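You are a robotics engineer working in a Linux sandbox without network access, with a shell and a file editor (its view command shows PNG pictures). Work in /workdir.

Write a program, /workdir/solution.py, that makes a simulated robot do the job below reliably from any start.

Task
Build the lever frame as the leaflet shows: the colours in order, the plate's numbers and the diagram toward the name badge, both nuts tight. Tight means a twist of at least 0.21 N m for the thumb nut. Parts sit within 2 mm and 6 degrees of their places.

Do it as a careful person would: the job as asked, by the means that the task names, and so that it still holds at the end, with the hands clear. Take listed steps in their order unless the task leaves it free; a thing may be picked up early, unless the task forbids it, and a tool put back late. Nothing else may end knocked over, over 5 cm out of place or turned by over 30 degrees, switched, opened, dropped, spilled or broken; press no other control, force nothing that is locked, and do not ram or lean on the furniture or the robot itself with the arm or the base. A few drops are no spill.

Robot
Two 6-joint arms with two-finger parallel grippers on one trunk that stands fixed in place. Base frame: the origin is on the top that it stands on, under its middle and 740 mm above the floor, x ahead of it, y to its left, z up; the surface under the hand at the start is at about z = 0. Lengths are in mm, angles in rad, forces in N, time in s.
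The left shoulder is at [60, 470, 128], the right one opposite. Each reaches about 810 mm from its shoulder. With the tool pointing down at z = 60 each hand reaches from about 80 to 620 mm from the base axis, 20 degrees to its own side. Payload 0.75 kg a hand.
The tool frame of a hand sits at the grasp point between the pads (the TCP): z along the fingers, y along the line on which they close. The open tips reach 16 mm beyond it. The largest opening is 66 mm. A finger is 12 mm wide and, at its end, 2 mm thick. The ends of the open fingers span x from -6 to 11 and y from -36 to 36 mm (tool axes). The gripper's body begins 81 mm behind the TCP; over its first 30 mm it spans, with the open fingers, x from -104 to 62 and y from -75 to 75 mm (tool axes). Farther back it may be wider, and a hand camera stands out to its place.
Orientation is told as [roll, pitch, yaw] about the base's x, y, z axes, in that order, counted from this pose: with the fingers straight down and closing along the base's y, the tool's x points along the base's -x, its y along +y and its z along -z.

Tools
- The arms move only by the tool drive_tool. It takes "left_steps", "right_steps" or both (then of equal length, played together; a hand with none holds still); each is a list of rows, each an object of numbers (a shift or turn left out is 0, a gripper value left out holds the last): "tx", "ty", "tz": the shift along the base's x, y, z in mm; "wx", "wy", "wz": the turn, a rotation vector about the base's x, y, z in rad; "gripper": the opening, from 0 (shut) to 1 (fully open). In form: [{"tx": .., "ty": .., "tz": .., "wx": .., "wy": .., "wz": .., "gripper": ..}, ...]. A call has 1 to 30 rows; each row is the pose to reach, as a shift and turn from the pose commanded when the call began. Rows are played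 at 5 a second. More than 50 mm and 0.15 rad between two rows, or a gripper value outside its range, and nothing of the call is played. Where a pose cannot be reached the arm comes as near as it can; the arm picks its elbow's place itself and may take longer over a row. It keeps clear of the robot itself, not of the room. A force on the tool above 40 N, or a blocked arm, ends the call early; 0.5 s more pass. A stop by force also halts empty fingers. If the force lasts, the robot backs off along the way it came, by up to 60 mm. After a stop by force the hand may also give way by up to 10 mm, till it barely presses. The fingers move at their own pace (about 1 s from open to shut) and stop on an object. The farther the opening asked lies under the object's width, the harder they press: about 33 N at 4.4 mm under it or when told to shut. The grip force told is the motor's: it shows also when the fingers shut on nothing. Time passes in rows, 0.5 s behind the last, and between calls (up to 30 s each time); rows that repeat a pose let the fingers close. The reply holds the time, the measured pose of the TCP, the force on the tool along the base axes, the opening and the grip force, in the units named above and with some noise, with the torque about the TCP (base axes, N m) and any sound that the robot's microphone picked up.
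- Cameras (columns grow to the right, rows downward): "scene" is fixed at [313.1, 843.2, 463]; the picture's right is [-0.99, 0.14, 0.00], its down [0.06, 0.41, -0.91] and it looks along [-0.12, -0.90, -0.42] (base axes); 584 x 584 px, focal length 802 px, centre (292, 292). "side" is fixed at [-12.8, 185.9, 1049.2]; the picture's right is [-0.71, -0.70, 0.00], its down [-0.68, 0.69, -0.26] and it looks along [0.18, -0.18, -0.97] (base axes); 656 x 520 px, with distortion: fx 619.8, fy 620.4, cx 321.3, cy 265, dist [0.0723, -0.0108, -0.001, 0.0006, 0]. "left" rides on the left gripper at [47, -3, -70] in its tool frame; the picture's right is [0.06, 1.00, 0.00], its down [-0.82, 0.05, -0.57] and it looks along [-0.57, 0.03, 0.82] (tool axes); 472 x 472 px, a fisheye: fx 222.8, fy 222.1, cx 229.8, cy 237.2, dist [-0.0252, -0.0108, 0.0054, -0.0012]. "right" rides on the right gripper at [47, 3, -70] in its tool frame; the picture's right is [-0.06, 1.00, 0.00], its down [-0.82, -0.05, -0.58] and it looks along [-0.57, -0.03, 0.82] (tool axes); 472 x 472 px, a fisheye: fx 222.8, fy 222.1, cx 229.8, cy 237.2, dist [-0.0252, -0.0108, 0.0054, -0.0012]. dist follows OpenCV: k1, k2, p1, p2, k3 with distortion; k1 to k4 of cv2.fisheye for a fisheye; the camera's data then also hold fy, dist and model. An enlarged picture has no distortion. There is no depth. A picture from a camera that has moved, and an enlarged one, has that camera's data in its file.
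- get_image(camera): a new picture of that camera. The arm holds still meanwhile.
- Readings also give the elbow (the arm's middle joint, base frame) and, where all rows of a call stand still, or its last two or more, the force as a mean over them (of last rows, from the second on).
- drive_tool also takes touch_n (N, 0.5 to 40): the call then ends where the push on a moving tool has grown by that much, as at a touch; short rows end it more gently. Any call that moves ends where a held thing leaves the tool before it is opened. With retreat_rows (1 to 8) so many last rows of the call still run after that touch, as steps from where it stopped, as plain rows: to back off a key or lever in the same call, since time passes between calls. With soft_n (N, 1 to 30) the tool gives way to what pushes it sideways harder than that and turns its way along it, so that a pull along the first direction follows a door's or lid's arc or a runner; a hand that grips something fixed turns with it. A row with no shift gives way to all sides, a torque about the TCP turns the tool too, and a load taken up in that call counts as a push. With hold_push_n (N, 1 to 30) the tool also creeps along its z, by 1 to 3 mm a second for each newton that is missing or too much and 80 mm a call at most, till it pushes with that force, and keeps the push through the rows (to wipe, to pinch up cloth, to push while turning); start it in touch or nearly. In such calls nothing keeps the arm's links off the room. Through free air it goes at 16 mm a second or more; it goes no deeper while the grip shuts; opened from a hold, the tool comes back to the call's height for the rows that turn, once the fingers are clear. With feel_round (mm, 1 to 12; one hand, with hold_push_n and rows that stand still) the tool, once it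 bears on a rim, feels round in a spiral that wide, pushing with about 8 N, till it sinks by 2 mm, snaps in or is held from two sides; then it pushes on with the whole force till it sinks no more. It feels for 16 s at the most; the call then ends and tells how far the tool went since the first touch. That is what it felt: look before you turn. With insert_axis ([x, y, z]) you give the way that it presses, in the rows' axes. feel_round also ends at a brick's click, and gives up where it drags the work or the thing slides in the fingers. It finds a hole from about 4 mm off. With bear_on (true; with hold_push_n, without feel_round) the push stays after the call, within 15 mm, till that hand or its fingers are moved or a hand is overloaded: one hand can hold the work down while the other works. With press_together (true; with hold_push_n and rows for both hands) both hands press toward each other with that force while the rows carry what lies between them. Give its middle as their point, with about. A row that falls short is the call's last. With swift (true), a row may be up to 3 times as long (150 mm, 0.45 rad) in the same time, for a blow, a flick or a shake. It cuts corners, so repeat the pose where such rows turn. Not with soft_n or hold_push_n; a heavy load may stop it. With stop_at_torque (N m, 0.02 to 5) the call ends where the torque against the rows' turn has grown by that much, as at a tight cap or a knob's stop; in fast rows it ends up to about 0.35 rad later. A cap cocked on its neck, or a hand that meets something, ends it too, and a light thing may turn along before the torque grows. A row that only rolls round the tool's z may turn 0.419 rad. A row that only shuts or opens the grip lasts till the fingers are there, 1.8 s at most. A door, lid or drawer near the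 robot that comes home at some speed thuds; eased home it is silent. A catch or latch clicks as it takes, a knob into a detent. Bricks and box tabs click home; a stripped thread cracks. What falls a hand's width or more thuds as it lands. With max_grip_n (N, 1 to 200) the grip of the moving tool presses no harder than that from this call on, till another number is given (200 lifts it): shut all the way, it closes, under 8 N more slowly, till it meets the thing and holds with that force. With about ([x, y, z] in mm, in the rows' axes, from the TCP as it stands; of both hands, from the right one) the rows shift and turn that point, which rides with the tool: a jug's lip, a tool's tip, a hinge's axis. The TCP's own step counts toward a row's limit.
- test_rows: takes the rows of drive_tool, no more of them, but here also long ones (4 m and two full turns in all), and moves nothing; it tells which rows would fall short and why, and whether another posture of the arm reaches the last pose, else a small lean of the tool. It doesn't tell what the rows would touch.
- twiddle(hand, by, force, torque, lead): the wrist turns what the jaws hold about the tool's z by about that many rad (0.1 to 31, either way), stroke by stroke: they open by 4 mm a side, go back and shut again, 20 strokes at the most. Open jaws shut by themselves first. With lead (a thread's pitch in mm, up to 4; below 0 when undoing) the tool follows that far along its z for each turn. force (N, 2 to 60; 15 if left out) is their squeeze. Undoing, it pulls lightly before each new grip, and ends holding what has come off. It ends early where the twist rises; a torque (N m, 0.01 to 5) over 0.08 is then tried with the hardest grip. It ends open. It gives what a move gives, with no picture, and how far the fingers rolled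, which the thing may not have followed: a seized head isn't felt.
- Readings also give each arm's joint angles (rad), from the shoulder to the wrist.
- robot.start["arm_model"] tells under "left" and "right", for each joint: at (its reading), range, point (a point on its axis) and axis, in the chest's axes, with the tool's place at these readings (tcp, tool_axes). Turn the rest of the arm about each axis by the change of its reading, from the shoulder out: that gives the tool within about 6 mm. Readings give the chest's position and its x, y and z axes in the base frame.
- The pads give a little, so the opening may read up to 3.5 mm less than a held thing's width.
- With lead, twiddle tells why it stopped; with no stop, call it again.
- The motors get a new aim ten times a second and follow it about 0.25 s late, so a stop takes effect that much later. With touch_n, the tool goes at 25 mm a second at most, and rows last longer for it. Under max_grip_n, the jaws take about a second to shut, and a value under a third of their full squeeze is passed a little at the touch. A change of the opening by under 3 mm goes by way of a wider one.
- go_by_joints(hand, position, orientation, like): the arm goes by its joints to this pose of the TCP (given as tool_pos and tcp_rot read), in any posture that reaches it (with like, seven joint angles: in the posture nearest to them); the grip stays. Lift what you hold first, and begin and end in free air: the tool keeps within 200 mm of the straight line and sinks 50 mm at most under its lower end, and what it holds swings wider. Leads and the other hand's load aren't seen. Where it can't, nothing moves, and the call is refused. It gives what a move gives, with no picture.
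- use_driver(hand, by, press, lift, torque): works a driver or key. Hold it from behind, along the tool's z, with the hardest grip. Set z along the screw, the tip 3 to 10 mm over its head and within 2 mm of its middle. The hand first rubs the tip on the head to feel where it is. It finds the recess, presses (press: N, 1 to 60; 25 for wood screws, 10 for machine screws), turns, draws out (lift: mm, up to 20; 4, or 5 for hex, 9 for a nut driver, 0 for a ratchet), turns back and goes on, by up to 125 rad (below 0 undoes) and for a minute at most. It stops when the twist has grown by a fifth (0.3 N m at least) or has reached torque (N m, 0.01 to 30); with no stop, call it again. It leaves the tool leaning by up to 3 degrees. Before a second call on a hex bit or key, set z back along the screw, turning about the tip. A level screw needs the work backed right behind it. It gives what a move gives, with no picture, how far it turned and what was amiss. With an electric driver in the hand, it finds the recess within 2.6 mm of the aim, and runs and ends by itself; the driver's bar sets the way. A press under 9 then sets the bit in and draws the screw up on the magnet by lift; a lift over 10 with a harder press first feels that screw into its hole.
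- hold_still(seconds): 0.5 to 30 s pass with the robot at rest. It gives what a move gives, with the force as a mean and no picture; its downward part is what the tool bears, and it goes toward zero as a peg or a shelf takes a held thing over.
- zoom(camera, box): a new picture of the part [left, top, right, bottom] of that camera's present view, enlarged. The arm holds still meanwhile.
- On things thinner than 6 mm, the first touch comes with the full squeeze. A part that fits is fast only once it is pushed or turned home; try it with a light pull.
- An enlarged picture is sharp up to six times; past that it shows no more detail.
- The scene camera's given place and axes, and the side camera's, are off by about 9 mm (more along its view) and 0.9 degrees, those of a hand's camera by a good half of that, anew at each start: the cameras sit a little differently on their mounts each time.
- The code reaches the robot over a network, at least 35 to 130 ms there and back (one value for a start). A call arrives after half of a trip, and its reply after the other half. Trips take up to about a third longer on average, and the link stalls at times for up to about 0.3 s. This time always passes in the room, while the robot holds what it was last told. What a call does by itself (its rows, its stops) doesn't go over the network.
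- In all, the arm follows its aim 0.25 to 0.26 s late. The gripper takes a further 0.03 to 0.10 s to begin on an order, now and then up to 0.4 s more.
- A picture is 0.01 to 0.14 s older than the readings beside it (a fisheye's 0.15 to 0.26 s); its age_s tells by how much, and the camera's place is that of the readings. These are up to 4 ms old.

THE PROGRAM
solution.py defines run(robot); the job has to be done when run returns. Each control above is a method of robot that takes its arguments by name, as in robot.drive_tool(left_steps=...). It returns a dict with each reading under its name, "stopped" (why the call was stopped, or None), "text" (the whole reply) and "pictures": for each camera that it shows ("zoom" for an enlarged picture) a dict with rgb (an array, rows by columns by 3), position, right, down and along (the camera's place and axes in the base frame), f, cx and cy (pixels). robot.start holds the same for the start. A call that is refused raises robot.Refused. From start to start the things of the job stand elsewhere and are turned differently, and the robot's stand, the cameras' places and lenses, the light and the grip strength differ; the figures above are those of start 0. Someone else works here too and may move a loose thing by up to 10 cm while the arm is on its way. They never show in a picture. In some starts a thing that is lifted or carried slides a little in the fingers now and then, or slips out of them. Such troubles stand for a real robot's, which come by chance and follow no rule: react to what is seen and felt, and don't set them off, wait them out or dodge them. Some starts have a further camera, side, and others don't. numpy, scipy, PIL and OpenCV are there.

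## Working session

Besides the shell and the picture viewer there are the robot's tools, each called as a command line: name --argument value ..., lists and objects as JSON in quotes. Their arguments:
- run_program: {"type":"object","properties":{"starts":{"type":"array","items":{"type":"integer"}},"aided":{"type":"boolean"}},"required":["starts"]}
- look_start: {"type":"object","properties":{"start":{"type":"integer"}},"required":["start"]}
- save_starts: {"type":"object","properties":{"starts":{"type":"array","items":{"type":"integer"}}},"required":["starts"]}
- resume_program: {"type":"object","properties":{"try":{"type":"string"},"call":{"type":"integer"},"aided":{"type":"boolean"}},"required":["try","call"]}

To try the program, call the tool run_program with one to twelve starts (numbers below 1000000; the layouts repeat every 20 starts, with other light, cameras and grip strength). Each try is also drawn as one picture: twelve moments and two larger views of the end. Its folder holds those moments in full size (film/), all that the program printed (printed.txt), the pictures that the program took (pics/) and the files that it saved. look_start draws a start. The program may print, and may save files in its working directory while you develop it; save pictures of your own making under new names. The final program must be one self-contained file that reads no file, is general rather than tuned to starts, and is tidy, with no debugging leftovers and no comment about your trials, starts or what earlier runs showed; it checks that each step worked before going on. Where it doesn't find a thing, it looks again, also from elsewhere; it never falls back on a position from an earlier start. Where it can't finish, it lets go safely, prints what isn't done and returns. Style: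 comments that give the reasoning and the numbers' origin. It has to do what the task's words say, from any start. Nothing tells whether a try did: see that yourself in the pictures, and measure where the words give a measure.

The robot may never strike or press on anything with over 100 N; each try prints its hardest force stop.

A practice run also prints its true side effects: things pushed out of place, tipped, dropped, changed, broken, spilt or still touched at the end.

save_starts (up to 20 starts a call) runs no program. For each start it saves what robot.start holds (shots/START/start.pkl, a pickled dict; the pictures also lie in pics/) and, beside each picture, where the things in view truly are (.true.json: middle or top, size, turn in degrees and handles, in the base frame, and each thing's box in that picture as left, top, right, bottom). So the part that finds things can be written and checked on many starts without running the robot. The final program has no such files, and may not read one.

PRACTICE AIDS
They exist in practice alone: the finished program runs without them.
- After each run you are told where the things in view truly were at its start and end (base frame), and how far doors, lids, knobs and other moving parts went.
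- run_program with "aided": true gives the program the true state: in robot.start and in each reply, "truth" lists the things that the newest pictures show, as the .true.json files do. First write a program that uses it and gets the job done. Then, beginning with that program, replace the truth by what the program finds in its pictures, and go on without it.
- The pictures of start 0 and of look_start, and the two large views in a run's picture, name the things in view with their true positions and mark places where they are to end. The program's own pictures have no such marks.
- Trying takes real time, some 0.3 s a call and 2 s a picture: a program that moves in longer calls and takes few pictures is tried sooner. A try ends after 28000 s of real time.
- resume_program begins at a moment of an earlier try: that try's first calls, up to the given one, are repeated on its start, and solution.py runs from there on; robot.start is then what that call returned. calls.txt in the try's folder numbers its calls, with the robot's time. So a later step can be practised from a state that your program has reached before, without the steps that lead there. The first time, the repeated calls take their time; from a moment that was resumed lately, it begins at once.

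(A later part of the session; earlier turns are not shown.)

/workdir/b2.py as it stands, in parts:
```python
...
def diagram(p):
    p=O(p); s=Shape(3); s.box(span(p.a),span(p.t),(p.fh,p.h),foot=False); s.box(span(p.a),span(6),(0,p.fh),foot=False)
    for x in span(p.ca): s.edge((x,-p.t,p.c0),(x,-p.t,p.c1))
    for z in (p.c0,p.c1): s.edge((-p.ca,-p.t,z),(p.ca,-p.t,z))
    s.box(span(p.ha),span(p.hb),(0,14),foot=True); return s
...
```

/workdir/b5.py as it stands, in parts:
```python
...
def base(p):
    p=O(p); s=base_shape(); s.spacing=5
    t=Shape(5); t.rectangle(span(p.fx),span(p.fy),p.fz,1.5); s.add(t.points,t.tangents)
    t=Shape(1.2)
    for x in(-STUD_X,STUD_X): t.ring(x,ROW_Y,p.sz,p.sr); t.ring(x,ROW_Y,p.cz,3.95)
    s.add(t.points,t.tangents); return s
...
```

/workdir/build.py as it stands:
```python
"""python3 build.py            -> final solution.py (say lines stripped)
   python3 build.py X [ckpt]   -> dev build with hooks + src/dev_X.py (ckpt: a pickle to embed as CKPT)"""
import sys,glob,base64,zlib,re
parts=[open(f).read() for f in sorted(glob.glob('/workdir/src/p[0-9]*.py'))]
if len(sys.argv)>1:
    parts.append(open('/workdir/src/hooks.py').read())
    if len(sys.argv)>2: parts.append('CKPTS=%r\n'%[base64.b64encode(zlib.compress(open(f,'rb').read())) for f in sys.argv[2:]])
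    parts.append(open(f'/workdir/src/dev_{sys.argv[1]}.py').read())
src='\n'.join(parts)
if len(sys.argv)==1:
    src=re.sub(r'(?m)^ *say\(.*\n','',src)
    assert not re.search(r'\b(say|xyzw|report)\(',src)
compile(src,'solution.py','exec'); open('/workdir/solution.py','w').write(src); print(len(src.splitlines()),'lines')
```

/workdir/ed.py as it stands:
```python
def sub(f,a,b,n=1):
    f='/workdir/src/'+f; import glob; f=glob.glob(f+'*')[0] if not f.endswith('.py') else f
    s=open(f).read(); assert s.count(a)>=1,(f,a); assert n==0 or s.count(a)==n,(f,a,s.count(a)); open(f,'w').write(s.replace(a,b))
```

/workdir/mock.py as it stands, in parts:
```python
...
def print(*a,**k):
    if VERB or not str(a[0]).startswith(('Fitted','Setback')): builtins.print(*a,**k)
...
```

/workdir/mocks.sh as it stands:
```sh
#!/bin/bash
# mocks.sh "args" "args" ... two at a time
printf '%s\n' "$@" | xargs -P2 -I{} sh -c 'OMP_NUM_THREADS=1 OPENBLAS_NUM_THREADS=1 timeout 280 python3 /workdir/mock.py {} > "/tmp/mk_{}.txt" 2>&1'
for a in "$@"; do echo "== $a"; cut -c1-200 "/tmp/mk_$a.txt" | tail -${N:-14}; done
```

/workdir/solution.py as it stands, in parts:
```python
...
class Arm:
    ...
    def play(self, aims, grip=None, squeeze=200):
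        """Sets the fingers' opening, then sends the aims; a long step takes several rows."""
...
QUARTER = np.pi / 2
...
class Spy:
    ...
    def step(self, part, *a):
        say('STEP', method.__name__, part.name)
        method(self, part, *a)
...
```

```bash
cd /workdir && for s in 69 6; do grep -h "match\|survey\|TROUBLE" runs/041_start$s/say.txt | cut -c1-210; done; grep -n "STEP set_plate" -A32 runs/041_start69/say.txt | cut -c1-140 | sed 's/^[0-9]*-//'
```

```text
[11 15s] match left [ 47.79 -3.01 -70.03 0.35 -0.53 0.71] [ 0.05 0.05 -0. -0.05 -0.26 0.13 -0. 0.21 -0.13]
[19 28s] match right [ 44.38 2.95 -65.75 0.14 1.09 -0.28] [-0.04 -0.04 -0.02 0.04 0.05 -0.15 0. -0.01 0.17]
[38 65s] survey 2.0 [0.97, 0.95, 0.96, 0.93, 0.97, 0.96, 0.95, 0.94, 0.95, 0.95] [282.9 36.9 0. 0. 0. -95.8]
[278 378s] TROUBLE the right hand's load has turned or slipped ('thought', array([ 286., -288., 50., 0., 0., -88.]), 'true', [], 'base', [])
[380 494s] TROUBLE the right hand's load has turned or slipped ('thought', array([ 210., -330., 37., -0., -0., -132.]), 'true', [], 'base', [])
[416 547s] TROUBLE the right arm: stopped in row 20 (right hand): the held thing left the tool; the commanded pose is now the measured one ('thought', array([163., 17., 37., 1., -1., 121.]), 'true', [], 'base',
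[11 15s] match left [ 47.47 -2.81 -69.7 -0.12 0.52 1.5 ] [-0.03 -0.03 0.23 0.03 0.09 -0.1 -0. -0.06 -0.13]
[19 28s] match right [ 43.5 2.53 -65.08 0.03 -0.86 -0.77] [-0.04 -0.04 0.02 0.04 -0.07 -0.12 0. 0.1 0.1 ]
[38 64s] survey 2.9 [0.99, 0.94, 0.94, 0.96, 0.97, 0.94, 0.96, 0.93, 0.96, 0.94] [268. 25.5 0. 0. 0. -91.9]
[333 449s] TROUBLE the nut is not where it was ('thought', array([151., -52., 0., 0., 0., -30.]), 'true', [], 'base', [])
151:[269 366s] STEP set_plate plate
[269 366s]  way 15 1
[271 370s] check plate 0.87 [-0.4 -1.3 -1.1 -0. 0.1 0.1]
[275 375s] gap 49.4 [ 0.2 0.2 0.7 -0.7 0.6 0.3]
[278 378s] checkpoint trouble277
[278 378s] TROUBLE the right hand's load has turned or slipped ('thought', array([ 286., -288., 50., 0., 0., -88.]), 'true', [], 'base',
[283 387s]  way 15 1
[285 391s]  wide 0.62 0.73
[285 391s] check nut 0.73 [ 2.1 0.5 -5.8 -1.7 1.7 -0.6]
[286 391s] check nut 0.68 [ 1.3 -0.3 -5.4 -0. -0.1 0.6]
[287 391s] check diagram 0.88 [ 0.3 -0.2 -0.2 -0. -0. 0.1]
[287 391s]  way 15 1
[290 393s]  spot plate 1 0.89 222 -> 0.89 0.84 206 [ 287. -290. 17. 2. -1. -88.]
[291 393s]  spot plate 1 0.69 190 -> 0.79 0.75 206 [ 288. -290. 19. 13. -14. -87.]
[292 393s]  spot plate 1 0.67 190 -> 0.65 0.63 168 [ 286. -260. 18. 2. -1. -87.]
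[293 393s]  spot plate 1 0.59 64 -> 0.57 0.18 55 [ 297. -262. 17. -123. 117. 12.]
[294 393s]  spot plate 1 0.59 62 -> 0.55 0.2 51 [ 291. -293. 16. -116. 109. -1.]
[294 393s]  way 15 1
[296 400s]  way 15 1
[298 402s]  way 15 1
[300 405s]  way 15 1
[302 410s]   examine 0.87 771 [ 287. -290. 18. 0. 0. -88.] 0
[302 410s]   examine 0.76 549 [ 287. -290. 18. 0. -0. 92.] 0
[302 410s]   examine 0.87 768 [ 287. -290. 18. -0. 0. -88.] 0
[302 410s]   examine 0.76 548 [ 287. -290. 18. 0. -0. 92.] 0
[302 410s] FOUND plate [ 286.8 -289.6 18.3 0.  0. -87.6]
[302 410s]  way 15 1
[304 415s]  base 0.85 327 [ 0.6 0.4 0.3 -0. -0.2 0. ]
[305 415s] STANDS yellow lever 0.88 95
[306 415s] STANDS red lever 0.85 98
[307 415s] STANDS blue lever 0.9 115
[308 415s] STANDS black lever 0.91 89
[309 415s] STANDS brown lever 0.8 99
-
185:[310 415s] STEP set_plate plate
[310 415s]  way 15 1
[311 419s]  way 15 1
[313 421s] check plate 0.89 [-1.3 -0.8 -1.6 -0. 0. 0.2]
[316 426s] gap 49.4 [ 0.1 -0. 0.1 -0.4 0.2 0. ]
[321 428s]  way 16 2
[323 435s] sight plate 0.88 [-1.7 -0. -1.5 -0.1 0.2 0.1] 49.4
[324 435s]  base 0.93 175 [-0.2 -0. -0.2 0. 0. -0. ]
[327 438s] sight plate 0.87 [-0.2 -0. -0.1 -0.2 -0. 0. ] 49.4
[336 448s] over [ 0. 0.3 142.4 -0.1 0. -0.1]
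[338 450s] sight plate 0.85 [-0. -0.1 -0.1 -0.2 -0.1 0.1] 49.4
[338 450s] PAST 139.0 0 [ 0.6 -0.2 132.7 -0.3 -0.1 0.2] -6.0
[340 452s] sight plate 0.84 [-0. 0. -0. -0.1 -0.1 -0. ] 49.4
[340 452s] SLIDE [ 0.7 0.1 118.9 -0.1 -0. 0. ] 119.0
[343 455s] sight plate 0.82 [-0. 0.1 -0.1 -0.1 -0. -0. ] 49.4
[343 455s] SLIDE [ 0.5 -0.3 104.4 -0.4 0. -0. ] 104.6
[345 457s] sight plate 0.8 [ 0. 0.1 0.1 -0.1 -0. -0. ] 49.4
[345 457s] SLIDE [ 0.9 -0.6 90.5 -0.2 0.1 -0. ] 90.9
[350 461s] sight plate 0.8 [ 0. -0.1 -0.1 -0. -0.1 0. ] 49.4
[350 461s] SLIDE [ 1.3 0.7 85.7 0.1 0.3 0.3] 86.3
[352 462s] sight plate 0.8 [ 0. -0. -0.1 -0.2 -0. 0. ] 49.4
[353 462s]  base 0.91 134 [ 0.1 -0.4 -0.2 -0. -0. -0. ]
[362 472s] over [ 0.6 -0.4 73.8 0.1 -0. 0.2]
[364 474s] sight plate 0.77 [ 0. -0.1 -0.1 -0.1 -0.1 0. ] 49.4
[364 474s] PAST 72.0 0 [-0.5 0.1 67.5 -0.1 -0.1 0.1] -4.1
[366 477s] sight plate 0.76 [ 0. -0.1 -0.1 -0. -0. 0. ] 49.4
[366 477s] PAST 57.5 0 [-0.6 0.5 52.8 -0.2 -0.1 0.1] -4.3
[370 481s]  base 0.91 339 [ 0.1 0.2 1. -0.1 -0. 0. ]
[370 481s] CONFIRM plate 0.79 [-0.4 0.8 -0.2 -0. 0.1 0. ] -0.0
[370 481s] STEP set_nut nut
[372 481s]  way 15 1
[374 486s] check nut 0.85 [-0.9 -1.1 4.8 0. -0. 0.1]
[377 490s] gap 28.0 [ 0.8 0.4 0.2 0.7 0.4 -0.3]
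```

```bash
cd /workdir && cat > ta.py <<'E'
from ed import sub
sub('p3','''((0, 0, QUARTER), (0, -0.6, 0), (0, 0, 0))''','''((0, 0, QUARTER), (0, 0, -QUARTER), (0, -0.6, 0), (0, 0, 0))''')
E
python3 ta.py && N=4 ./mocks.sh "69 1" "0 1" && python3 build.py && python3 lint.py; python3 -m py_compile solution.py && wc -l solution.py && grep -n "say(\|xyzw\|open(\|pickle\|report(\|CAMERA_PLACES\|truth" solution.py; awk 'length>100' solution.py | wc -l; grep -n "def match_camera" -A16 solution.py; sed -n 1,40p solution.py
```

```text
== 69 1
The lever frame is built.
start 69 seed 1 calls 477 sim 715 cpu 50 {15: 42, 16: 1} 
 bumps {}
 ends [array([290., 310., 225.]), array([ 290., -310.,  225.])] OFF: []
== 0 1
The lever frame is built.
start 0 seed 1 calls 477 sim 702 cpu 55 {15: 42, 16: 1} 
 bumps {}
 ends [array([290., 310., 225.]), array([ 290., -310.,  225.])] OFF: []
2321 lines
unused def run
unused name RIM 662
undefined []
longest 100
2321 solution.py
0
1006:    def match_camera(self):
1007-        """The hand's position is read with a steady error of a mm or so, but the camera's is not.
1008-        As the hand rolls and leans that error stays, while the camera's place on it turns along."""
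1009-        here, rates, gaps = self.pose, [], []
1010-        for turn in ((0, 0, QUARTER), (0, 0, -QUARTER), (0, -0.6, 0), (0, 0, 0)):
1011-            self.move(here @ pose(turn=turn), rest=2)
1012-            camera = camera_of(self.robot.get_image(camera=self.side)["pictures"][self.side])
1013-            rates.append(np.hstack([camera[:3, :3] @ self.told_mount[:3, :3].T, np.eye(3)]))
1014-            gaps.append(camera[:3, 3] - self.read[:3, 3])
1015-        best = np.linalg.lstsq(np.vstack(rates), np.concatenate(gaps), rcond=None)[0]
1016-        self.told_mount[:3, 3], shift = best[:3], best[3:]
1017-        self.bias, self.aim = self.bias - shift, pose(shift) @ self.aim
1018-        self.follow(pose(shift) @ self.read, self.joints)
1019-
1020-    def look(self, points=None):
1021-        """A view from the hand's camera: the whole picture, or enlarged to hold these points."""
1022-        if points is None:
import collections
import contextlib
import functools
import itertools

import cv2
import numpy as np
from scipy.linalg import eigvalsh
from scipy.optimize import least_squares
from scipy.sparse.csgraph import dijkstra
from scipy.spatial.transform import Rotation

# ----------------------------------------------------------------------------------------------
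# Poses (4 x 4 matrices, mm)
# ----------------------------------------------------------------------------------------------


def unit(v):
    return v / np.linalg.norm(v, axis=-1, keepdims=True)


def pose(shift=(0, 0, 0), turn=(0, 0, 0)):
    """A turn (rotation vector) followed by a shift."""
    m = np.eye(4)
    m[:3, :3] = cv2.Rodrigues(np.array(turn, float))[0]
    m[:3, 3] = shift
    return m


def standing(x, y, z, yaw=0.0):
    return pose((x, y, z), (0, 0, yaw))


def inverse(m):
    out = np.eye(4)
    out[:3, :3] = m[:3, :3].T
    out[:3, 3] = -m[:3, :3].T @ m[:3, 3]
    return out
```

```bash
cd /workdir && cat build.py | head -30 && head -5 src/p1_geom.py && cat > /tmp/doc.txt <<'E'
"""Builds the lever frame: six levers, two pillars, the plate, two nuts and the diagram.

The arms' readings are degrees off, while the parts have half a mm of play. So the program first
calibrates each arm and its hand camera on the frame's base. From then on it fits the parts' known
shapes to the edges in the hands' pictures: to find a part, to see how it sits in the fingers, to
line it up with its place, and to check that it has got there. The arms are soft, so the last mm
go by touch. After a mishap it looks again, takes the part however it lies, and repeats the step.
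"""
E
cat /tmp/doc.txt src/p1_geom.py > /tmp/p1 && cp /tmp/p1 src/p1_geom.py && python3 build.py && python3 lint.py && head -12 solution.py && python3 -c "import solution; print(solution.run)" && cp solution.py final_1.py.txt
```

```text
"""python3 build.py            -> final solution.py (say lines stripped)
   python3 build.py X [ckpt]   -> dev build with hooks + src/dev_X.py (ckpt: a pickle to embed as CKPT)"""
import sys,glob,base64,zlib,re
parts=[open(f).read() for f in sorted(glob.glob('/workdir/src/p[0-9]*.py'))]
if len(sys.argv)>1:
    parts.append(open('/workdir/src/hooks.py').read())
    if len(sys.argv)>2: parts.append('CKPTS=%r\n'%[base64.b64encode(zlib.compress(open(f,'rb').read())) for f in sys.argv[2:]])
    parts.append(open(f'/workdir/src/dev_{sys.argv[1]}.py').read())
src='\n'.join(parts)
if len(sys.argv)==1:
    src=re.sub(r'(?m)^ *say\(.*\n','',src)
    assert not re.search(r'\b(say|xyzw|report)\(',src)
compile(src,'solution.py','exec'); open('/workdir/solution.py','w').write(src); print(len(src.splitlines()),'lines')
import collections
import contextlib
import functools
import itertools

2329 lines
unused def run
unused name RIM 670
undefined []
longest 100
"""Builds the lever frame: six levers, two pillars, the plate, two nuts and the diagram.

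The arms' readings are degrees off, while the parts have half a mm of play. So the program first
calibrates each arm and its hand camera on the frame's base. From then on it fits the parts' known
shapes to the edges in the hands' pictures: to find a part, to see how it sits in the fingers, to
line it up with its place, and to check that it has got there. The arms are soft, so the last mm
go by touch. After a mishap it looks again, takes the part however it lies, and repeats the step.
"""
import collections
import contextlib
import functools
import itertools
<function run at 0x7f59fa8331a0>
```

run_program --starts '[74,75,76,77,78,79,80,81,82,83]'

```text
start 74: the program ran to its end; ended at 1191 s after 700 calls; force stops 0; side effects: none; picture: runs/042_start74/film.png
truly, at the start (base frame, mm): lever frame base middle [286.0, 59.0, 36.0], turned -82.0 degrees; yellow signal lever middle [307.0, 343.0, 67.0], turned -80.0 degrees; red signal lever middle [212.0, 384.0, 67.0], turned -80.0 degrees; blue signal lever middle [316.0, 288.0, 67.0], turned -80.0 degrees; black signal lever middle [222.0, 329.0, 67.0], turned -80.0 degrees; brown signal lever middle [297.0, 399.0, 67.0], turned -80.0 degrees; white signal lever middle [231.0, 273.0, 67.0], turned -80.0 degrees; slotted plate middle [275.0, -291.0, 21.0], turned -90.0 degrees; spacer pillar middle [196.0, -176.0, 23.0], turned -90.0 degrees; spacer pillar middle [195.0, -226.0, 23.0], turned -90.0 degrees; track diagram middle [365.0, -291.0, 60.0], turned -90.0 degrees; thumb nut middle [198.0, -331.0, 13.0], turned 90.0 degrees; thumb nut middle [198.0, -396.0, 13.0], turned 90.0 degrees; lever frame leaflet middle [491.0, 44.0, 133.0], turned -90.0 degrees; lever board middle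 [264.0, 336.0, 7.0], turned -80.0 degrees; fittings board middle [280.0, -291.0, 10.0], turned -90.0 degrees
truly, at the end (base frame, mm): lever frame base middle [285.0, 58.0, 36.0], turned -83.0 degrees; yellow signal lever middle [257.0, 130.0, 79.0], turned -83.0 degrees; red signal lever middle [261.0, 100.0, 79.0], turned -83.0 degrees; blue signal lever middle [265.0, 71.0, 79.0], turned -83.0 degrees; black signal lever middle [269.0, 41.0, 79.0], turned -83.0 degrees; brown signal lever middle [273.0, 11.0, 79.0], turned -83.0 degrees; white signal lever middle [276.0, -19.0, 79.0], turned -83.0 degrees; slotted plate middle [267.0, 57.0, 55.0], turned -83.0 degrees; spacer pillar middle [251.0, 177.0, 35.0], turned 149.0 degrees; spacer pillar middle [283.0, -65.0, 35.0], turned 21.0 degrees; track diagram middle [329.0, 63.0, 72.0], turned -83.0 degrees; thumb nut middle [252.0, 177.0, 64.0], turned -28.0 degrees; thumb nut middle [283.0, -65.0, 64.0], turned 144.0 degrees; fittings board middle [280.0, -291.0, 10.0], turned -90.0 degrees; lever board middle [264.0, 336.0, 7.0], turned -80.0 degrees; lever frame leaflet middle [491.0, 44.0, 133.0], turned -90.0 degrees
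Fitted: the yellow lever
Fitted: the red lever
Fitted: the blue lever
Fitted: the black lever
Fitted: the brown lever
Fitted: the white lever
Fitted: the left pillar
Fitted: the right pillar
Fitted: the plate
Setback: the right arm: stopped in row 7 (right hand): the held thing left the tool; the commanded pose is now the measured one
Fitted: the left nut
Fitted: the right nut
Fitted: the diagram
The lever frame is built.

start 75: the program ran to its end; ended at 1234 s after 724 calls; force stops 0; side effects: none; picture: runs/042_start75/film.png
truly, at the start (base frame, mm): lever frame base middle [261.0, 46.0, 36.0], turned -99.0 degrees; yellow signal lever middle [323.0, 330.0, 67.0], turned -90.0 degrees; red signal lever middle [237.0, 386.0, 67.0], turned -90.0 degrees; blue signal lever middle [323.0, 274.0, 67.0], turned -90.0 degrees; black signal lever middle [237.0, 330.0, 67.0], turned -90.0 degrees; brown signal lever middle [323.0, 386.0, 67.0], turned -90.0 degrees; white signal lever middle [237.0, 274.0, 67.0], turned -90.0 degrees; slotted plate middle [285.0, -285.0, 21.0], turned -90.0 degrees; spacer pillar middle [205.0, -170.0, 23.0], turned -90.0 degrees; spacer pillar middle [205.0, -220.0, 23.0], turned -90.0 degrees; track diagram middle [375.0, -285.0, 60.0], turned -90.0 degrees; thumb nut middle [208.0, -325.0, 13.0], turned 90.0 degrees; thumb nut middle [208.0, -390.0, 13.0], turned 90.0 degrees; lever frame leaflet middle [500.0, 51.0, 133.0], turned -90.0 degrees; fittings board middle [290.0, -285.0, 10.0], turned -90.0 degrees; lever board middle [280.0, 330.0, 7.0], turned -90.0 degrees
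truly, at the end (base frame, mm): lever frame base middle [261.0, 46.0, 36.0], turned -99.0 degrees; yellow signal lever middle [255.0, 122.0, 79.0], turned -99.0 degrees; red signal lever middle [250.0, 93.0, 79.0], turned -99.0 degrees; blue signal lever middle [245.0, 63.0, 79.0], turned -99.0 degrees; black signal lever middle [241.0, 34.0, 79.0], turned -99.0 degrees; brown signal lever middle [236.0, 4.0, 79.0], turned -99.0 degrees; white signal lever middle [231.0, -26.0, 79.0], turned -99.0 degrees; slotted plate middle [243.0, 49.0, 55.0], turned -99.0 degrees; spacer pillar middle [263.0, 169.0, 35.0], turned 119.0 degrees; spacer pillar middle [224.0, -72.0, 35.0], turned 12.0 degrees; track diagram middle [305.0, 39.0, 72.0], turned -99.0 degrees; thumb nut middle [262.0, 169.0, 64.0], turned -6.0 degrees; thumb nut middle [224.0, -72.0, 64.0], turned 126.0 degrees; lever board middle [280.0, 330.0, 7.0], turned -90.0 degrees; fittings board middle [290.0, -285.0, 10.0], turned -90.0 degrees; lever frame leaflet middle [500.0, 51.0, 133.0], turned -90.0 degrees
Fitted: the yellow lever
Fitted: the red lever
Fitted: the blue lever
Fitted: the black lever
Fitted: the brown lever
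Fitted: the white lever
Fitted: the left pillar
Fitted: the right pillar
Fitted: the plate
Fitted: the left nut
Fitted: the right nut
Fitted: the diagram
The lever frame is built.

start 76: the program ran to its end; ended at 1121 s after 637 calls; force stops 0; side effects: none; picture: runs/042_start76/film.png
truly, at the start (base frame, mm): lever frame base middle [286.0, 68.0, 36.0], turned -85.0 degrees; yellow signal lever middle [317.0, 326.0, 67.0], turned -95.0 degrees; red signal lever middle [236.0, 389.0, 67.0], turned -95.0 degrees; blue signal lever middle [312.0, 270.0, 67.0], turned -95.0 degrees; black signal lever middle [231.0, 333.0, 67.0], turned -95.0 degrees; brown signal lever middle [321.0, 382.0, 67.0], turned -95.0 degrees; white signal lever middle [227.0, 277.0, 67.0], turned -95.0 degrees; slotted plate middle [285.0, -277.0, 21.0], turned -89.0 degrees; spacer pillar middle [203.0, -164.0, 23.0], turned -89.0 degrees; spacer pillar middle [204.0, -214.0, 23.0], turned -89.0 degrees; track diagram middle [375.0, -275.0, 60.0], turned -89.0 degrees; thumb nut middle [209.0, -319.0, 13.0], turned 91.0 degrees; thumb nut middle [210.0, -384.0, 13.0], turned 91.0 degrees; lever frame leaflet middle [493.0, 63.0, 133.0], turned -89.0 degrees; lever board middle [274.0, 330.0, 7.0], turned -95.0 degrees; fittings board middle [290.0, -277.0, 10.0], turned -89.0 degrees
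truly, at the end (base frame, mm): lever frame base middle [285.0, 68.0, 36.0], turned -85.0 degrees; yellow signal lever middle [260.0, 141.0, 79.0], turned -85.0 degrees; red signal lever middle [263.0, 111.0, 79.0], turned -85.0 degrees; blue signal lever middle [266.0, 81.0, 79.0], turned -85.0 degrees; black signal lever middle [268.0, 51.0, 79.0], turned -85.0 degrees; brown signal lever middle [271.0, 21.0, 79.0], turned -85.0 degrees; white signal lever middle [273.0, -8.0, 79.0], turned -85.0 degrees; slotted plate middle [267.0, 66.0, 55.0], turned -85.0 degrees; spacer pillar middle [256.0, 187.0, 35.0], turned -8.0 degrees; spacer pillar middle [277.0, -56.0, 35.0], turned -7.0 degrees; track diagram middle [329.0, 71.0, 72.0], turned -85.0 degrees; thumb nut middle [257.0, 188.0, 64.0], turned -41.0 degrees; thumb nut middle [277.0, -55.0, 64.0], turned -172.0 degrees; fittings board middle [290.0, -277.0, 10.0], turned -89.0 degrees; lever board middle [274.0, 330.0, 7.0], turned -95.0 degrees; lever frame leaflet middle [493.0, 63.0, 133.0], turned -89.0 degrees
Fitted: the yellow lever
Fitted: the red lever
Fitted: the blue lever
Fitted: the black lever
Fitted: the brown lever
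Fitted: the white lever
Fitted: the left pillar
Fitted: the right pillar
Fitted: the plate
Fitted: the left nut
Fitted: the right nut
Fitted: the diagram
The lever frame is built.

start 77: the program ran to its end; ended at 1311 s after 785 calls; force stops 0; side effects: none; picture: runs/042_start77/film.png
truly, at the start (base frame, mm): lever frame base middle [275.0, 68.0, 36.0], turned -84.0 degrees; yellow signal lever middle [323.0, 330.0, 67.0], turned -90.0 degrees; red signal lever middle [237.0, 386.0, 67.0], turned -90.0 degrees; blue signal lever middle [323.0, 274.0, 67.0], turned -90.0 degrees; black signal lever middle [237.0, 330.0, 67.0], turned -90.0 degrees; brown signal lever middle [323.0, 386.0, 67.0], turned -90.0 degrees; white signal lever middle [237.0, 274.0, 67.0], turned -90.0 degrees; slotted plate middle [275.0, -288.0, 21.0], turned -90.0 degrees; spacer pillar middle [195.0, -173.0, 23.0], turned -90.0 degrees; spacer pillar middle [195.0, -223.0, 23.0], turned -90.0 degrees; track diagram middle [365.0, -287.0, 60.0], turned -90.0 degrees; thumb nut middle [198.0, -328.0, 13.0], turned 90.0 degrees; thumb nut middle [199.0, -393.0, 13.0], turned 90.0 degrees; lever frame leaflet middle [489.0, 48.0, 133.0], turned -90.0 degrees; lever board middle [280.0, 330.0, 7.0], turned -90.0 degrees; fittings board middle [280.0, -288.0, 10.0], turned -90.0 degrees
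truly, at the end (base frame, mm): lever frame base middle [274.0, 68.0, 36.0], turned -85.0 degrees; yellow signal lever middle [249.0, 141.0, 79.0], turned -85.0 degrees; red signal lever middle [252.0, 111.0, 79.0], turned -85.0 degrees; blue signal lever middle [255.0, 81.0, 79.0], turned -85.0 degrees; black signal lever middle [257.0, 51.0, 79.0], turned -85.0 degrees; brown signal lever middle [260.0, 21.0, 79.0], turned -84.0 degrees; white signal lever middle [264.0, -9.0, 79.0], turned -85.0 degrees; slotted plate middle [256.0, 67.0, 55.0], turned -84.0 degrees; spacer pillar middle [245.0, 187.0, 35.0], turned 7.0 degrees; spacer pillar middle [268.0, -56.0, 35.0], turned 28.0 degrees; track diagram middle [318.0, 71.0, 72.0], turned -85.0 degrees; thumb nut middle [245.0, 187.0, 64.0], turned 143.0 degrees; thumb nut middle [268.0, -56.0, 64.0], turned 141.0 degrees; fittings board middle [280.0, -288.0, 10.0], turned -90.0 degrees; lever board middle [280.0, 330.0, 7.0], turned -90.0 degrees; lever frame leaflet middle [490.0, 48.0, 133.0], turned -90.0 degrees
Fitted: the yellow lever
Fitted: the red lever
Fitted: the blue lever
Fitted: the black lever
Fitted: the brown lever
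Fitted: the white lever
Fitted: the left pillar
Fitted: the right pillar
Setback: the right arm: stopped in row 11 (right hand): the held thing left the tool; the commanded pose is now the measured one
Fitted: the plate
Fitted: the left nut
Fitted: the right nut
Fitted: the diagram
The lever frame is built.

start 78: the program ran to its end; ended at 1316 s after 721 calls; force stops 0; side effects: none; picture: runs/042_start78/film.png
truly, at the start (base frame, mm): lever frame base middle [290.0, 57.0, 36.0], turned -98.0 degrees; yellow signal lever middle [313.0, 328.0, 67.0], turned -92.0 degrees; red signal lever middle [229.0, 386.0, 67.0], turned -92.0 degrees; blue signal lever middle [312.0, 272.0, 67.0], turned -92.0 degrees; black signal lever middle [227.0, 330.0, 67.0], turned -92.0 degrees; brown signal lever middle [315.0, 384.0, 67.0], turned -92.0 degrees; white signal lever middle [226.0, 274.0, 67.0], turned -92.0 degrees; slotted plate middle [283.0, -287.0, 21.0], turned -91.0 degrees; spacer pillar middle [206.0, -171.0, 23.0], turned -91.0 degrees; spacer pillar middle [205.0, -221.0, 23.0], turned -91.0 degrees; track diagram middle [373.0, -289.0, 60.0], turned -91.0 degrees; thumb nut middle [206.0, -326.0, 13.0], turned 89.0 degrees; thumb nut middle [204.0, -391.0, 13.0], turned 89.0 degrees; lever frame leaflet middle [505.0, 44.0, 133.0], turned -91.0 degrees; lever board middle [270.0, 329.0, 7.0], turned -92.0 degrees; fittings board middle [288.0, -288.0, 10.0], turned -91.0 degrees
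truly, at the end (base frame, mm): lever frame base middle [290.0, 56.0, 36.0], turned -98.0 degrees; yellow signal lever middle [283.0, 133.0, 79.0], turned -98.0 degrees; red signal lever middle [279.0, 103.0, 79.0], turned -98.0 degrees; blue signal lever middle [274.0, 73.0, 79.0], turned -98.0 degrees; black signal lever middle [270.0, 44.0, 79.0], turned -98.0 degrees; brown signal lever middle [266.0, 14.0, 79.0], turned -98.0 degrees; white signal lever middle [262.0, -15.0, 79.0], turned -98.0 degrees; slotted plate middle [273.0, 60.0, 55.0], turned -98.0 degrees; spacer pillar middle [289.0, 180.0, 35.0], turned -31.0 degrees; spacer pillar middle [255.0, -62.0, 35.0], turned -30.0 degrees; track diagram middle [334.0, 51.0, 72.0], turned -98.0 degrees; thumb nut middle [289.0, 180.0, 64.0], turned -51.0 degrees; thumb nut middle [256.0, -62.0, 64.0], turned 113.0 degrees; fittings board middle [288.0, -287.0, 10.0], turned -91.0 degrees; lever board middle [270.0, 329.0, 7.0], turned -92.0 degrees; lever frame leaflet middle [505.0, 44.0, 133.0], turned -91.0 degrees
Fitted: the yellow lever
Fitted: the red lever
Fitted: the blue lever
Fitted: the black lever
Fitted: the brown lever
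Fitted: the white lever
Fitted: the left pillar
Fitted: the right pillar
Fitted: the plate
Fitted: the left nut
Fitted: the right nut
Fitted: the diagram
The lever frame is built.

start 79: the program ran to its end; ended at 1361 s after 776 calls; force stops 0; side effects: none; picture: runs/042_start79/film.png
truly, at the start (base frame, mm): lever frame base middle [294.0, 43.0, 36.0], turned -98.0 degrees; yellow signal lever middle [315.0, 345.0, 67.0], turned -81.0 degrees; red signal lever middle [221.0, 387.0, 67.0], turned -81.0 degrees; blue signal lever middle [324.0, 290.0, 67.0], turned -81.0 degrees; black signal lever middle [230.0, 331.0, 67.0], turned -81.0 degrees; brown signal lever middle [306.0, 400.0, 67.0], turned -81.0 degrees; white signal lever middle [239.0, 276.0, 67.0], turned -81.0 degrees; slotted plate middle [287.0, -281.0, 21.0], turned -88.0 degrees; spacer pillar middle [204.0, -168.0, 23.0], turned -88.0 degrees; spacer pillar middle [206.0, -218.0, 23.0], turned -88.0 degrees; track diagram middle [377.0, -279.0, 60.0], turned -88.0 degrees; thumb nut middle [212.0, -323.0, 13.0], turned 92.0 degrees; thumb nut middle [213.0, -388.0, 13.0], turned 92.0 degrees; lever frame leaflet middle [493.0, 60.0, 133.0], turned -88.0 degrees; fittings board middle [292.0, -281.0, 10.0], turned -88.0 degrees; lever board middle [273.0, 338.0, 7.0], turned -81.0 degrees
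truly, at the end (base frame, mm): lever frame base middle [294.0, 43.0, 36.0], turned -98.0 degrees; yellow signal lever middle [286.0, 119.0, 79.0], turned -98.0 degrees; red signal lever middle [283.0, 90.0, 79.0], turned -98.0 degrees; blue signal lever middle [278.0, 60.0, 79.0], turned -98.0 degrees; black signal lever middle [274.0, 30.0, 79.0], turned -98.0 degrees; brown signal lever middle [270.0, 1.0, 79.0], turned -98.0 degrees; white signal lever middle [266.0, -29.0, 79.0], turned -98.0 degrees; slotted plate middle [277.0, 45.0, 55.0], turned -98.0 degrees; spacer pillar middle [293.0, 165.0, 35.0], turned -31.0 degrees; spacer pillar middle [259.0, -76.0, 35.0], turned -18.0 degrees; track diagram middle [337.0, 36.0, 72.0], turned -98.0 degrees; thumb nut middle [293.0, 166.0, 64.0], turned -7.0 degrees; thumb nut middle [259.0, -76.0, 64.0], turned 174.0 degrees; fittings board middle [292.0, -281.0, 10.0], turned -88.0 degrees; lever board middle [272.0, 339.0, 7.0], turned -81.0 degrees; lever frame leaflet middle [493.0, 60.0, 133.0], turned -88.0 degrees
Fitted: the yellow lever
Fitted: the red lever
Fitted: the blue lever
Fitted: the black lever
Fitted: the brown lever
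Fitted: the white lever
Fitted: the left pillar
Fitted: the right pillar
Setback: the plate catches on a stud
Fitted: the plate
Fitted: the left nut
Fitted: the right nut
Fitted: the diagram
The lever frame is built.

start 80: the program ran to its end; ended at 1249 s after 742 calls; force stops 0; side effects: none; picture: runs/042_start80/film.png
truly, at the start (base frame, mm): lever frame base middle [268.0, 33.0, 36.0], turned -84.0 degrees; yellow signal lever middle [305.0, 341.0, 67.0], turned -68.0 degrees; red signal lever middle [204.0, 360.0, 67.0], turned -68.0 degrees; blue signal lever middle [326.0, 289.0, 67.0], turned -68.0 degrees; black signal lever middle [225.0, 308.0, 67.0], turned -68.0 degrees; brown signal lever middle [284.0, 393.0, 67.0], turned -68.0 degrees; white signal lever middle [246.0, 257.0, 67.0], turned -68.0 degrees; slotted plate middle [285.0, -285.0, 21.0], turned -90.0 degrees; spacer pillar middle [205.0, -170.0, 23.0], turned -90.0 degrees; spacer pillar middle [205.0, -220.0, 23.0], turned -90.0 degrees; track diagram middle [375.0, -285.0, 60.0], turned -90.0 degrees; thumb nut middle [208.0, -325.0, 13.0], turned 90.0 degrees; thumb nut middle [208.0, -390.0, 13.0], turned 90.0 degrees; lever frame leaflet middle [500.0, 51.0, 133.0], turned -90.0 degrees; fittings board middle [290.0, -285.0, 10.0], turned -90.0 degrees; lever board middle [265.0, 325.0, 7.0], turned -68.0 degrees
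truly, at the end (base frame, mm): lever frame base middle [267.0, 33.0, 36.0], turned -85.0 degrees; yellow signal lever middle [243.0, 106.0, 79.0], turned -85.0 degrees; red signal lever middle [245.0, 76.0, 79.0], turned -85.0 degrees; blue signal lever middle [248.0, 46.0, 79.0], turned -85.0 degrees; black signal lever middle [251.0, 16.0, 79.0], turned -85.0 degrees; brown signal lever middle [253.0, -14.0, 79.0], turned -85.0 degrees; white signal lever middle [256.0, -44.0, 79.0], turned -85.0 degrees; slotted plate middle [249.0, 31.0, 55.0], turned -85.0 degrees; spacer pillar middle [239.0, 153.0, 35.0], turned 134.0 degrees; spacer pillar middle [260.0, -90.0, 35.0], turned -16.0 degrees; track diagram middle [311.0, 37.0, 72.0], turned -85.0 degrees; thumb nut middle [239.0, 153.0, 64.0], turned 8.0 degrees; thumb nut middle [260.0, -90.0, 64.0], turned 141.0 degrees; fittings board middle [290.0, -285.0, 10.0], turned -90.0 degrees; lever board middle [265.0, 325.0, 7.0], turned -68.0 degrees; lever frame leaflet middle [500.0, 51.0, 133.0], turned -90.0 degrees
Fitted: the yellow lever
Fitted: the red lever
Fitted: the blue lever
Fitted: the black lever
Fitted: the brown lever
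Fitted: the white lever
Fitted: the left pillar
Fitted: the right pillar
Fitted: the plate
Fitted: the left nut
Fitted: the right nut
Fitted: the diagram
The lever frame is built.

start 81: the program ran to its end; ended at 1202 s after 712 calls; force stops 0; side effects: none; picture: runs/042_start81/film.png
truly, at the start (base frame, mm): lever frame base middle [297.0, 57.0, 36.0], turned -77.0 degrees; yellow signal lever middle [307.0, 337.0, 67.0], turned -83.0 degrees; red signal lever middle [215.0, 383.0, 67.0], turned -83.0 degrees; blue signal lever middle [313.0, 281.0, 67.0], turned -83.0 degrees; black signal lever middle [221.0, 327.0, 67.0], turned -83.0 degrees; brown signal lever middle [300.0, 393.0, 67.0], turned -83.0 degrees; white signal lever middle [228.0, 271.0, 67.0], turned -83.0 degrees; slotted plate middle [285.0, -285.0, 21.0], turned -90.0 degrees; spacer pillar middle [205.0, -170.0, 23.0], turned -90.0 degrees; spacer pillar middle [205.0, -220.0, 23.0], turned -90.0 degrees; track diagram middle [375.0, -285.0, 60.0], turned -90.0 degrees; thumb nut middle [208.0, -325.0, 13.0], turned 90.0 degrees; thumb nut middle [208.0, -390.0, 13.0], turned 90.0 degrees; lever frame leaflet middle [500.0, 51.0, 133.0], turned -90.0 degrees; fittings board middle [290.0, -285.0, 10.0], turned -90.0 degrees; lever board middle [264.0, 332.0, 7.0], turned -83.0 degrees
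truly, at the end (base frame, mm): lever frame base middle [297.0, 56.0, 36.0], turned -78.0 degrees; yellow signal lever middle [263.0, 126.0, 79.0], turned -78.0 degrees; red signal lever middle [270.0, 96.0, 79.0], turned -78.0 degrees; blue signal lever middle [276.0, 67.0, 79.0], turned -78.0 degrees; black signal lever middle [282.0, 37.0, 79.0], turned -78.0 degrees; brown signal lever middle [289.0, 8.0, 79.0], turned -78.0 degrees; white signal lever middle [295.0, -21.0, 79.0], turned -78.0 degrees; slotted plate middle [279.0, 53.0, 55.0], turned -78.0 degrees; spacer pillar middle [252.0, 172.0, 35.0], turned 154.0 degrees; spacer pillar middle [305.0, -67.0, 35.0], turned 12.0 degrees; track diagram middle [340.0, 65.0, 72.0], turned -78.0 degrees; thumb nut middle [253.0, 172.0, 64.0], turned -54.0 degrees; thumb nut middle [305.0, -67.0, 64.0], turned -151.0 degrees; fittings board middle [290.0, -285.0, 10.0], turned -90.0 degrees; lever board middle [264.0, 332.0, 7.0], turned -83.0 degrees; lever frame leaflet middle [500.0, 51.0, 133.0], turned -90.0 degrees
Fitted: the yellow lever
Fitted: the red lever
Fitted: the blue lever
Fitted: the black lever
Fitted: the brown lever
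Fitted: the white lever
Fitted: the left pillar
Fitted: the right pillar
Fitted: the plate
Fitted: the left nut
Setback: the nut is not where it was
Fitted: the right nut
Fitted: the diagram
The lever frame is built.

start 82: the program ran to its end; ended at 1461 s after 816 calls; force stops 0; side effects: none; picture: runs/042_start82/film.png
truly, at the start (base frame, mm): lever frame base middle [269.0, 44.0, 36.0], turned -75.0 degrees; yellow signal lever middle [323.0, 330.0, 67.0], turned -90.0 degrees; red signal lever middle [237.0, 386.0, 67.0], turned -90.0 degrees; blue signal lever middle [323.0, 274.0, 67.0], turned -90.0 degrees; black signal lever middle [237.0, 330.0, 67.0], turned -90.0 degrees; brown signal lever middle [323.0, 386.0, 67.0], turned -90.0 degrees; white signal lever middle [237.0, 274.0, 67.0], turned -90.0 degrees; slotted plate middle [285.0, -285.0, 21.0], turned -90.0 degrees; spacer pillar middle [205.0, -170.0, 23.0], turned -90.0 degrees; spacer pillar middle [205.0, -220.0, 23.0], turned -90.0 degrees; track diagram middle [375.0, -285.0, 60.0], turned -90.0 degrees; thumb nut middle [208.0, -325.0, 13.0], turned 90.0 degrees; thumb nut middle [208.0, -390.0, 13.0], turned 90.0 degrees; lever frame leaflet middle [500.0, 51.0, 133.0], turned -90.0 degrees; fittings board middle [290.0, -285.0, 10.0], turned -90.0 degrees; lever board middle [280.0, 330.0, 7.0], turned -90.0 degrees
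truly, at the end (base frame, mm): lever frame base middle [266.0, 39.0, 36.0], turned -77.0 degrees; yellow signal lever middle [231.0, 109.0, 79.0], turned -77.0 degrees; red signal lever middle [238.0, 79.0, 79.0], turned -77.0 degrees; blue signal lever middle [244.0, 50.0, 79.0], turned -77.0 degrees; black signal lever middle [251.0, 21.0, 79.0], turned -77.0 degrees; brown signal lever middle [258.0, -9.0, 79.0], turned -77.0 degrees; white signal lever middle [264.0, -38.0, 79.0], turned -77.0 degrees; slotted plate middle [248.0, 35.0, 55.0], turned -77.0 degrees; spacer pillar middle [221.0, 154.0, 35.0], turned 172.0 degrees; spacer pillar middle [275.0, -84.0, 35.0], turned -2.0 degrees; track diagram middle [308.0, 49.0, 72.0], turned -77.0 degrees; thumb nut middle [221.0, 154.0, 64.0], turned 105.0 degrees; thumb nut middle [275.0, -84.0, 64.0], turned -53.0 degrees; lever board middle [280.0, 330.0, 7.0], turned -90.0 degrees; fittings board middle [290.0, -285.0, 10.0], turned -90.0 degrees; lever frame leaflet middle [500.0, 51.0, 133.0], turned -90.0 degrees
Fitted: the yellow lever
Fitted: the red lever
Fitted: the blue lever
Fitted: the black lever
Fitted: the brown lever
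Fitted: the white lever
Fitted: the left pillar
Fitted: the right pillar
Fitted: the plate
Setback: the left arm: stopped in row 11 (left hand): the held thing left the tool; the commanded pose is now the measured one
Fitted: the left nut
Setback: the right arm: stopped in row 17 (right hand): the held thing left the tool; the commanded pose is now the measured one
Fitted: the right nut
Fitted: the diagram
The lever frame is built.

start 83: the program ran to its end; ended at 1299 s after 715 calls; force stops 0; side effects: none; picture: runs/042_start83/film.png
truly, at the start (base frame, mm): lever frame base middle [271.0, 60.0, 36.0], turned -98.0 degrees; yellow signal lever middle [324.0, 330.0, 67.0], turned -91.0 degrees; red signal lever middle [240.0, 388.0, 67.0], turned -91.0 degrees; blue signal lever middle [323.0, 274.0, 67.0], turned -91.0 degrees; black signal lever middle [238.0, 332.0, 67.0], turned -91.0 degrees; brown signal lever middle [326.0, 386.0, 67.0], turned -91.0 degrees; white signal lever middle [237.0, 276.0, 67.0], turned -91.0 degrees; slotted plate middle [281.0, -290.0, 21.0], turned -90.0 degrees; spacer pillar middle [202.0, -174.0, 23.0], turned -90.0 degrees; spacer pillar middle [201.0, -224.0, 23.0], turned -90.0 degrees; track diagram middle [371.0, -290.0, 60.0], turned -90.0 degrees; thumb nut middle [204.0, -329.0, 13.0], turned 90.0 degrees; thumb nut middle [204.0, -394.0, 13.0], turned 90.0 degrees; lever frame leaflet middle [497.0, 45.0, 133.0], turned -90.0 degrees; fittings board middle [286.0, -290.0, 10.0], turned -90.0 degrees; lever board middle [281.0, 331.0, 7.0], turned -91.0 degrees
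truly, at the end (base frame, mm): lever frame base middle [271.0, 60.0, 36.0], turned -98.0 degrees; yellow signal lever middle [264.0, 137.0, 79.0], turned -98.0 degrees; red signal lever middle [260.0, 107.0, 79.0], turned -98.0 degrees; blue signal lever middle [256.0, 77.0, 79.0], turned -98.0 degrees; black signal lever middle [251.0, 48.0, 79.0], turned -98.0 degrees; brown signal lever middle [248.0, 18.0, 79.0], turned -98.0 degrees; white signal lever middle [243.0, -12.0, 79.0], turned -98.0 degrees; slotted plate middle [254.0, 62.0, 55.0], turned -98.0 degrees; spacer pillar middle [270.0, 183.0, 35.0], turned 54.0 degrees; spacer pillar middle [237.0, -58.0, 35.0], turned -19.0 degrees; track diagram middle [315.0, 54.0, 72.0], turned -98.0 degrees; thumb nut middle [270.0, 183.0, 64.0], turned -5.0 degrees; thumb nut middle [237.0, -58.0, 64.0], turned 130.0 degrees; lever board middle [281.0, 331.0, 7.0], turned -91.0 degrees; fittings board middle [286.0, -290.0, 10.0], turned -90.0 degrees; lever frame leaflet middle [497.0, 45.0, 133.0], turned -90.0 degrees
Fitted: the yellow lever
Fitted: the red lever
Fitted: the blue lever
Fitted: the black lever
Fitted: the brown lever
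Fitted: the white lever
Setback: the pillar is not where it was
Fitted: the left pillar
Fitted: the right pillar
Fitted: the plate
Fitted: the left nut
Fitted: the right nut
Fitted: the diagram
The lever frame is built.
```

```bash
cd /workdir && cmp solution.py final_1.py.txt && ls runs/042_start77 && cat > e.py <<'E'
import numpy as np
# base(x,y,yaw); six levers; plate; two pillars; diagram; two nuts  (true end places, rounded to 1 mm and 1 degree)
T={74:[(285,58,-83),(257,130),(261,100),(265,71),(269,41),(273,11),(276,-19),(267,57),(251,177),(283,-65),(329,63),(252,177),(283,-65)],
75:[(261,46,-99),(255,122),(250,93),(245,63),(241,34),(236,4),(231,-26),(243,49),(263,169),(224,-72),(305,39),(262,169),(224,-72)],
76:[(285,68,-85),(260,141),(263,111),(266,81),(268,51),(271,21),(273,-8),(267,66),(256,187),(277,-56),(329,71),(257,188),(277,-55)],
77:[(274,68,-85),(249,141),(252,111),(255,81),(257,51),(260,21),(264,-9),(256,67),(245,187),(268,-56),(318,71),(245,187),(268,-56)],
78:[(290,56,-98),(283,133),(279,103),(274,73),(270,44),(266,14),(262,-15),(273,60),(289,180),(255,-62),(334,51),(289,180),(256,-62)],
79:[(294,43,-98),(286,119),(283,90),(278,60),(274,30),(270,1),(266,-29),(277,45),(293,165),(259,-76),(337,36),(293,166),(259,-76)],
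80:[(267,33,-85),(243,106),(245,76),(248,46),(251,16),(253,-14),(256,-44),(249,31),(239,153),(260,-90),(311,37),(239,153),(260,-90)],
81:[(297,56,-78),(263,126),(270,96),(276,67),(282,37),(289,8),(295,-21),(279,53),(252,172),(305,-67),(340,65),(253,172),(305,-67)],
82:[(266,39,-77),(231,109),(238,79),(244,50),(251,21),(258,-9),(264,-38),(248,35),(221,154),(275,-84),(308,49),(221,154),(275,-84)],
83:[(271,60,-98),(264,137),(260,107),(256,77),(251,48),(248,18),(243,-12),(254,62),(270,183),(237,-58),(315,54),(270,183),(237,-58)]}
N=np.array([(x,-18) for x in range(-75,76,30)]+[(0,-18),(-122,-18),(122,-18),(0,44),(-122,-18),(122,-18)],float)
for s,t in T.items():
    P=np.array(t[1:],float)
    def off(a,d=(0,0)):
        c,n=np.cos(a),np.sin(a); return P-(N@np.array([[c,n],[-n,c]])+t[0][:2]+np.array(d))
    raw=np.linalg.norm(off(np.radians(t[0][2])),axis=1).max()
    best=min(np.linalg.norm(off(np.radians(t[0][2]+da),(dx,dy)),axis=1).max() for da in np.linspace(-.5,.5,11) for dx in(-.5,0,.5) for dy in(-.5,0,.5))
    print(s,'worst mm',round(raw,1),'allowing for the base pose being rounded',round(best,1))
E
python3 e.py; tail -3 runs/042_start77/calls.txt; grep -n "^STUD_X\|ROW_Y *=\|GROOVE_Y" src/p1_geom.py | head; grep -h "   t \| t -\| t [0-9]" runs/041_start69/say.txt | tail -5
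```

```text
calls.txt
film
film.png
pics
printed.txt
solution.py
74 worst mm 1.3 allowing for the base pose being rounded 1.1
75 worst mm 0.9 allowing for the base pose being rounded 0.7
76 worst mm 1.1 allowing for the base pose being rounded 0.8
77 worst mm 1.6 allowing for the base pose being rounded 1.0
78 worst mm 1.7 allowing for the base pose being rounded 1.1
79 worst mm 1.3 allowing for the base pose being rounded 0.8
80 worst mm 0.8 allowing for the base pose being rounded 0.7
81 worst mm 2.1 allowing for the base pose being rounded 0.9
82 worst mm 1.3 allowing for the base pose being rounded 0.7
83 worst mm 1.1 allowing for the base pose being rounded 0.7
783 1304.1 s drive_tool
784 1306.5 s drive_tool
785 1310.9 s drive_tool
252:ROW_Y, GROOVE_Y, STUD_X = -18.0, 44.0, 122.0
279:    x, y, z = span(87.9), span(12, GROOVE_Y), (SLAB_TOP - 1, GROOVE_TOP)
280:    inner_x, inner_y = span(80.4), span(6.4, GROOVE_Y)
[799 1287s]  t 30 -0.02 26.7 [ 0.2 0.3 -0.4 0. -0.2 0.5]
[800 1288s]  t 27 0.16 27.0 [ 0.1 0.4 -0.4 0.1 -0.1 -1.3]
[801 1288s]  t 24 0.29 26.7 [ 0.3 0.4 -0.4 0.1 -0.1 -2.4]
[802 1289s]  t 21 0.37 26.6 [ 0.4 0.4 -0.4 0.1 -0.1 -2.9]
[803 1290s]  t 19 0.45 26.7 [ 0.4 0.4 -0.2 0.1 -0. -3.1]
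```

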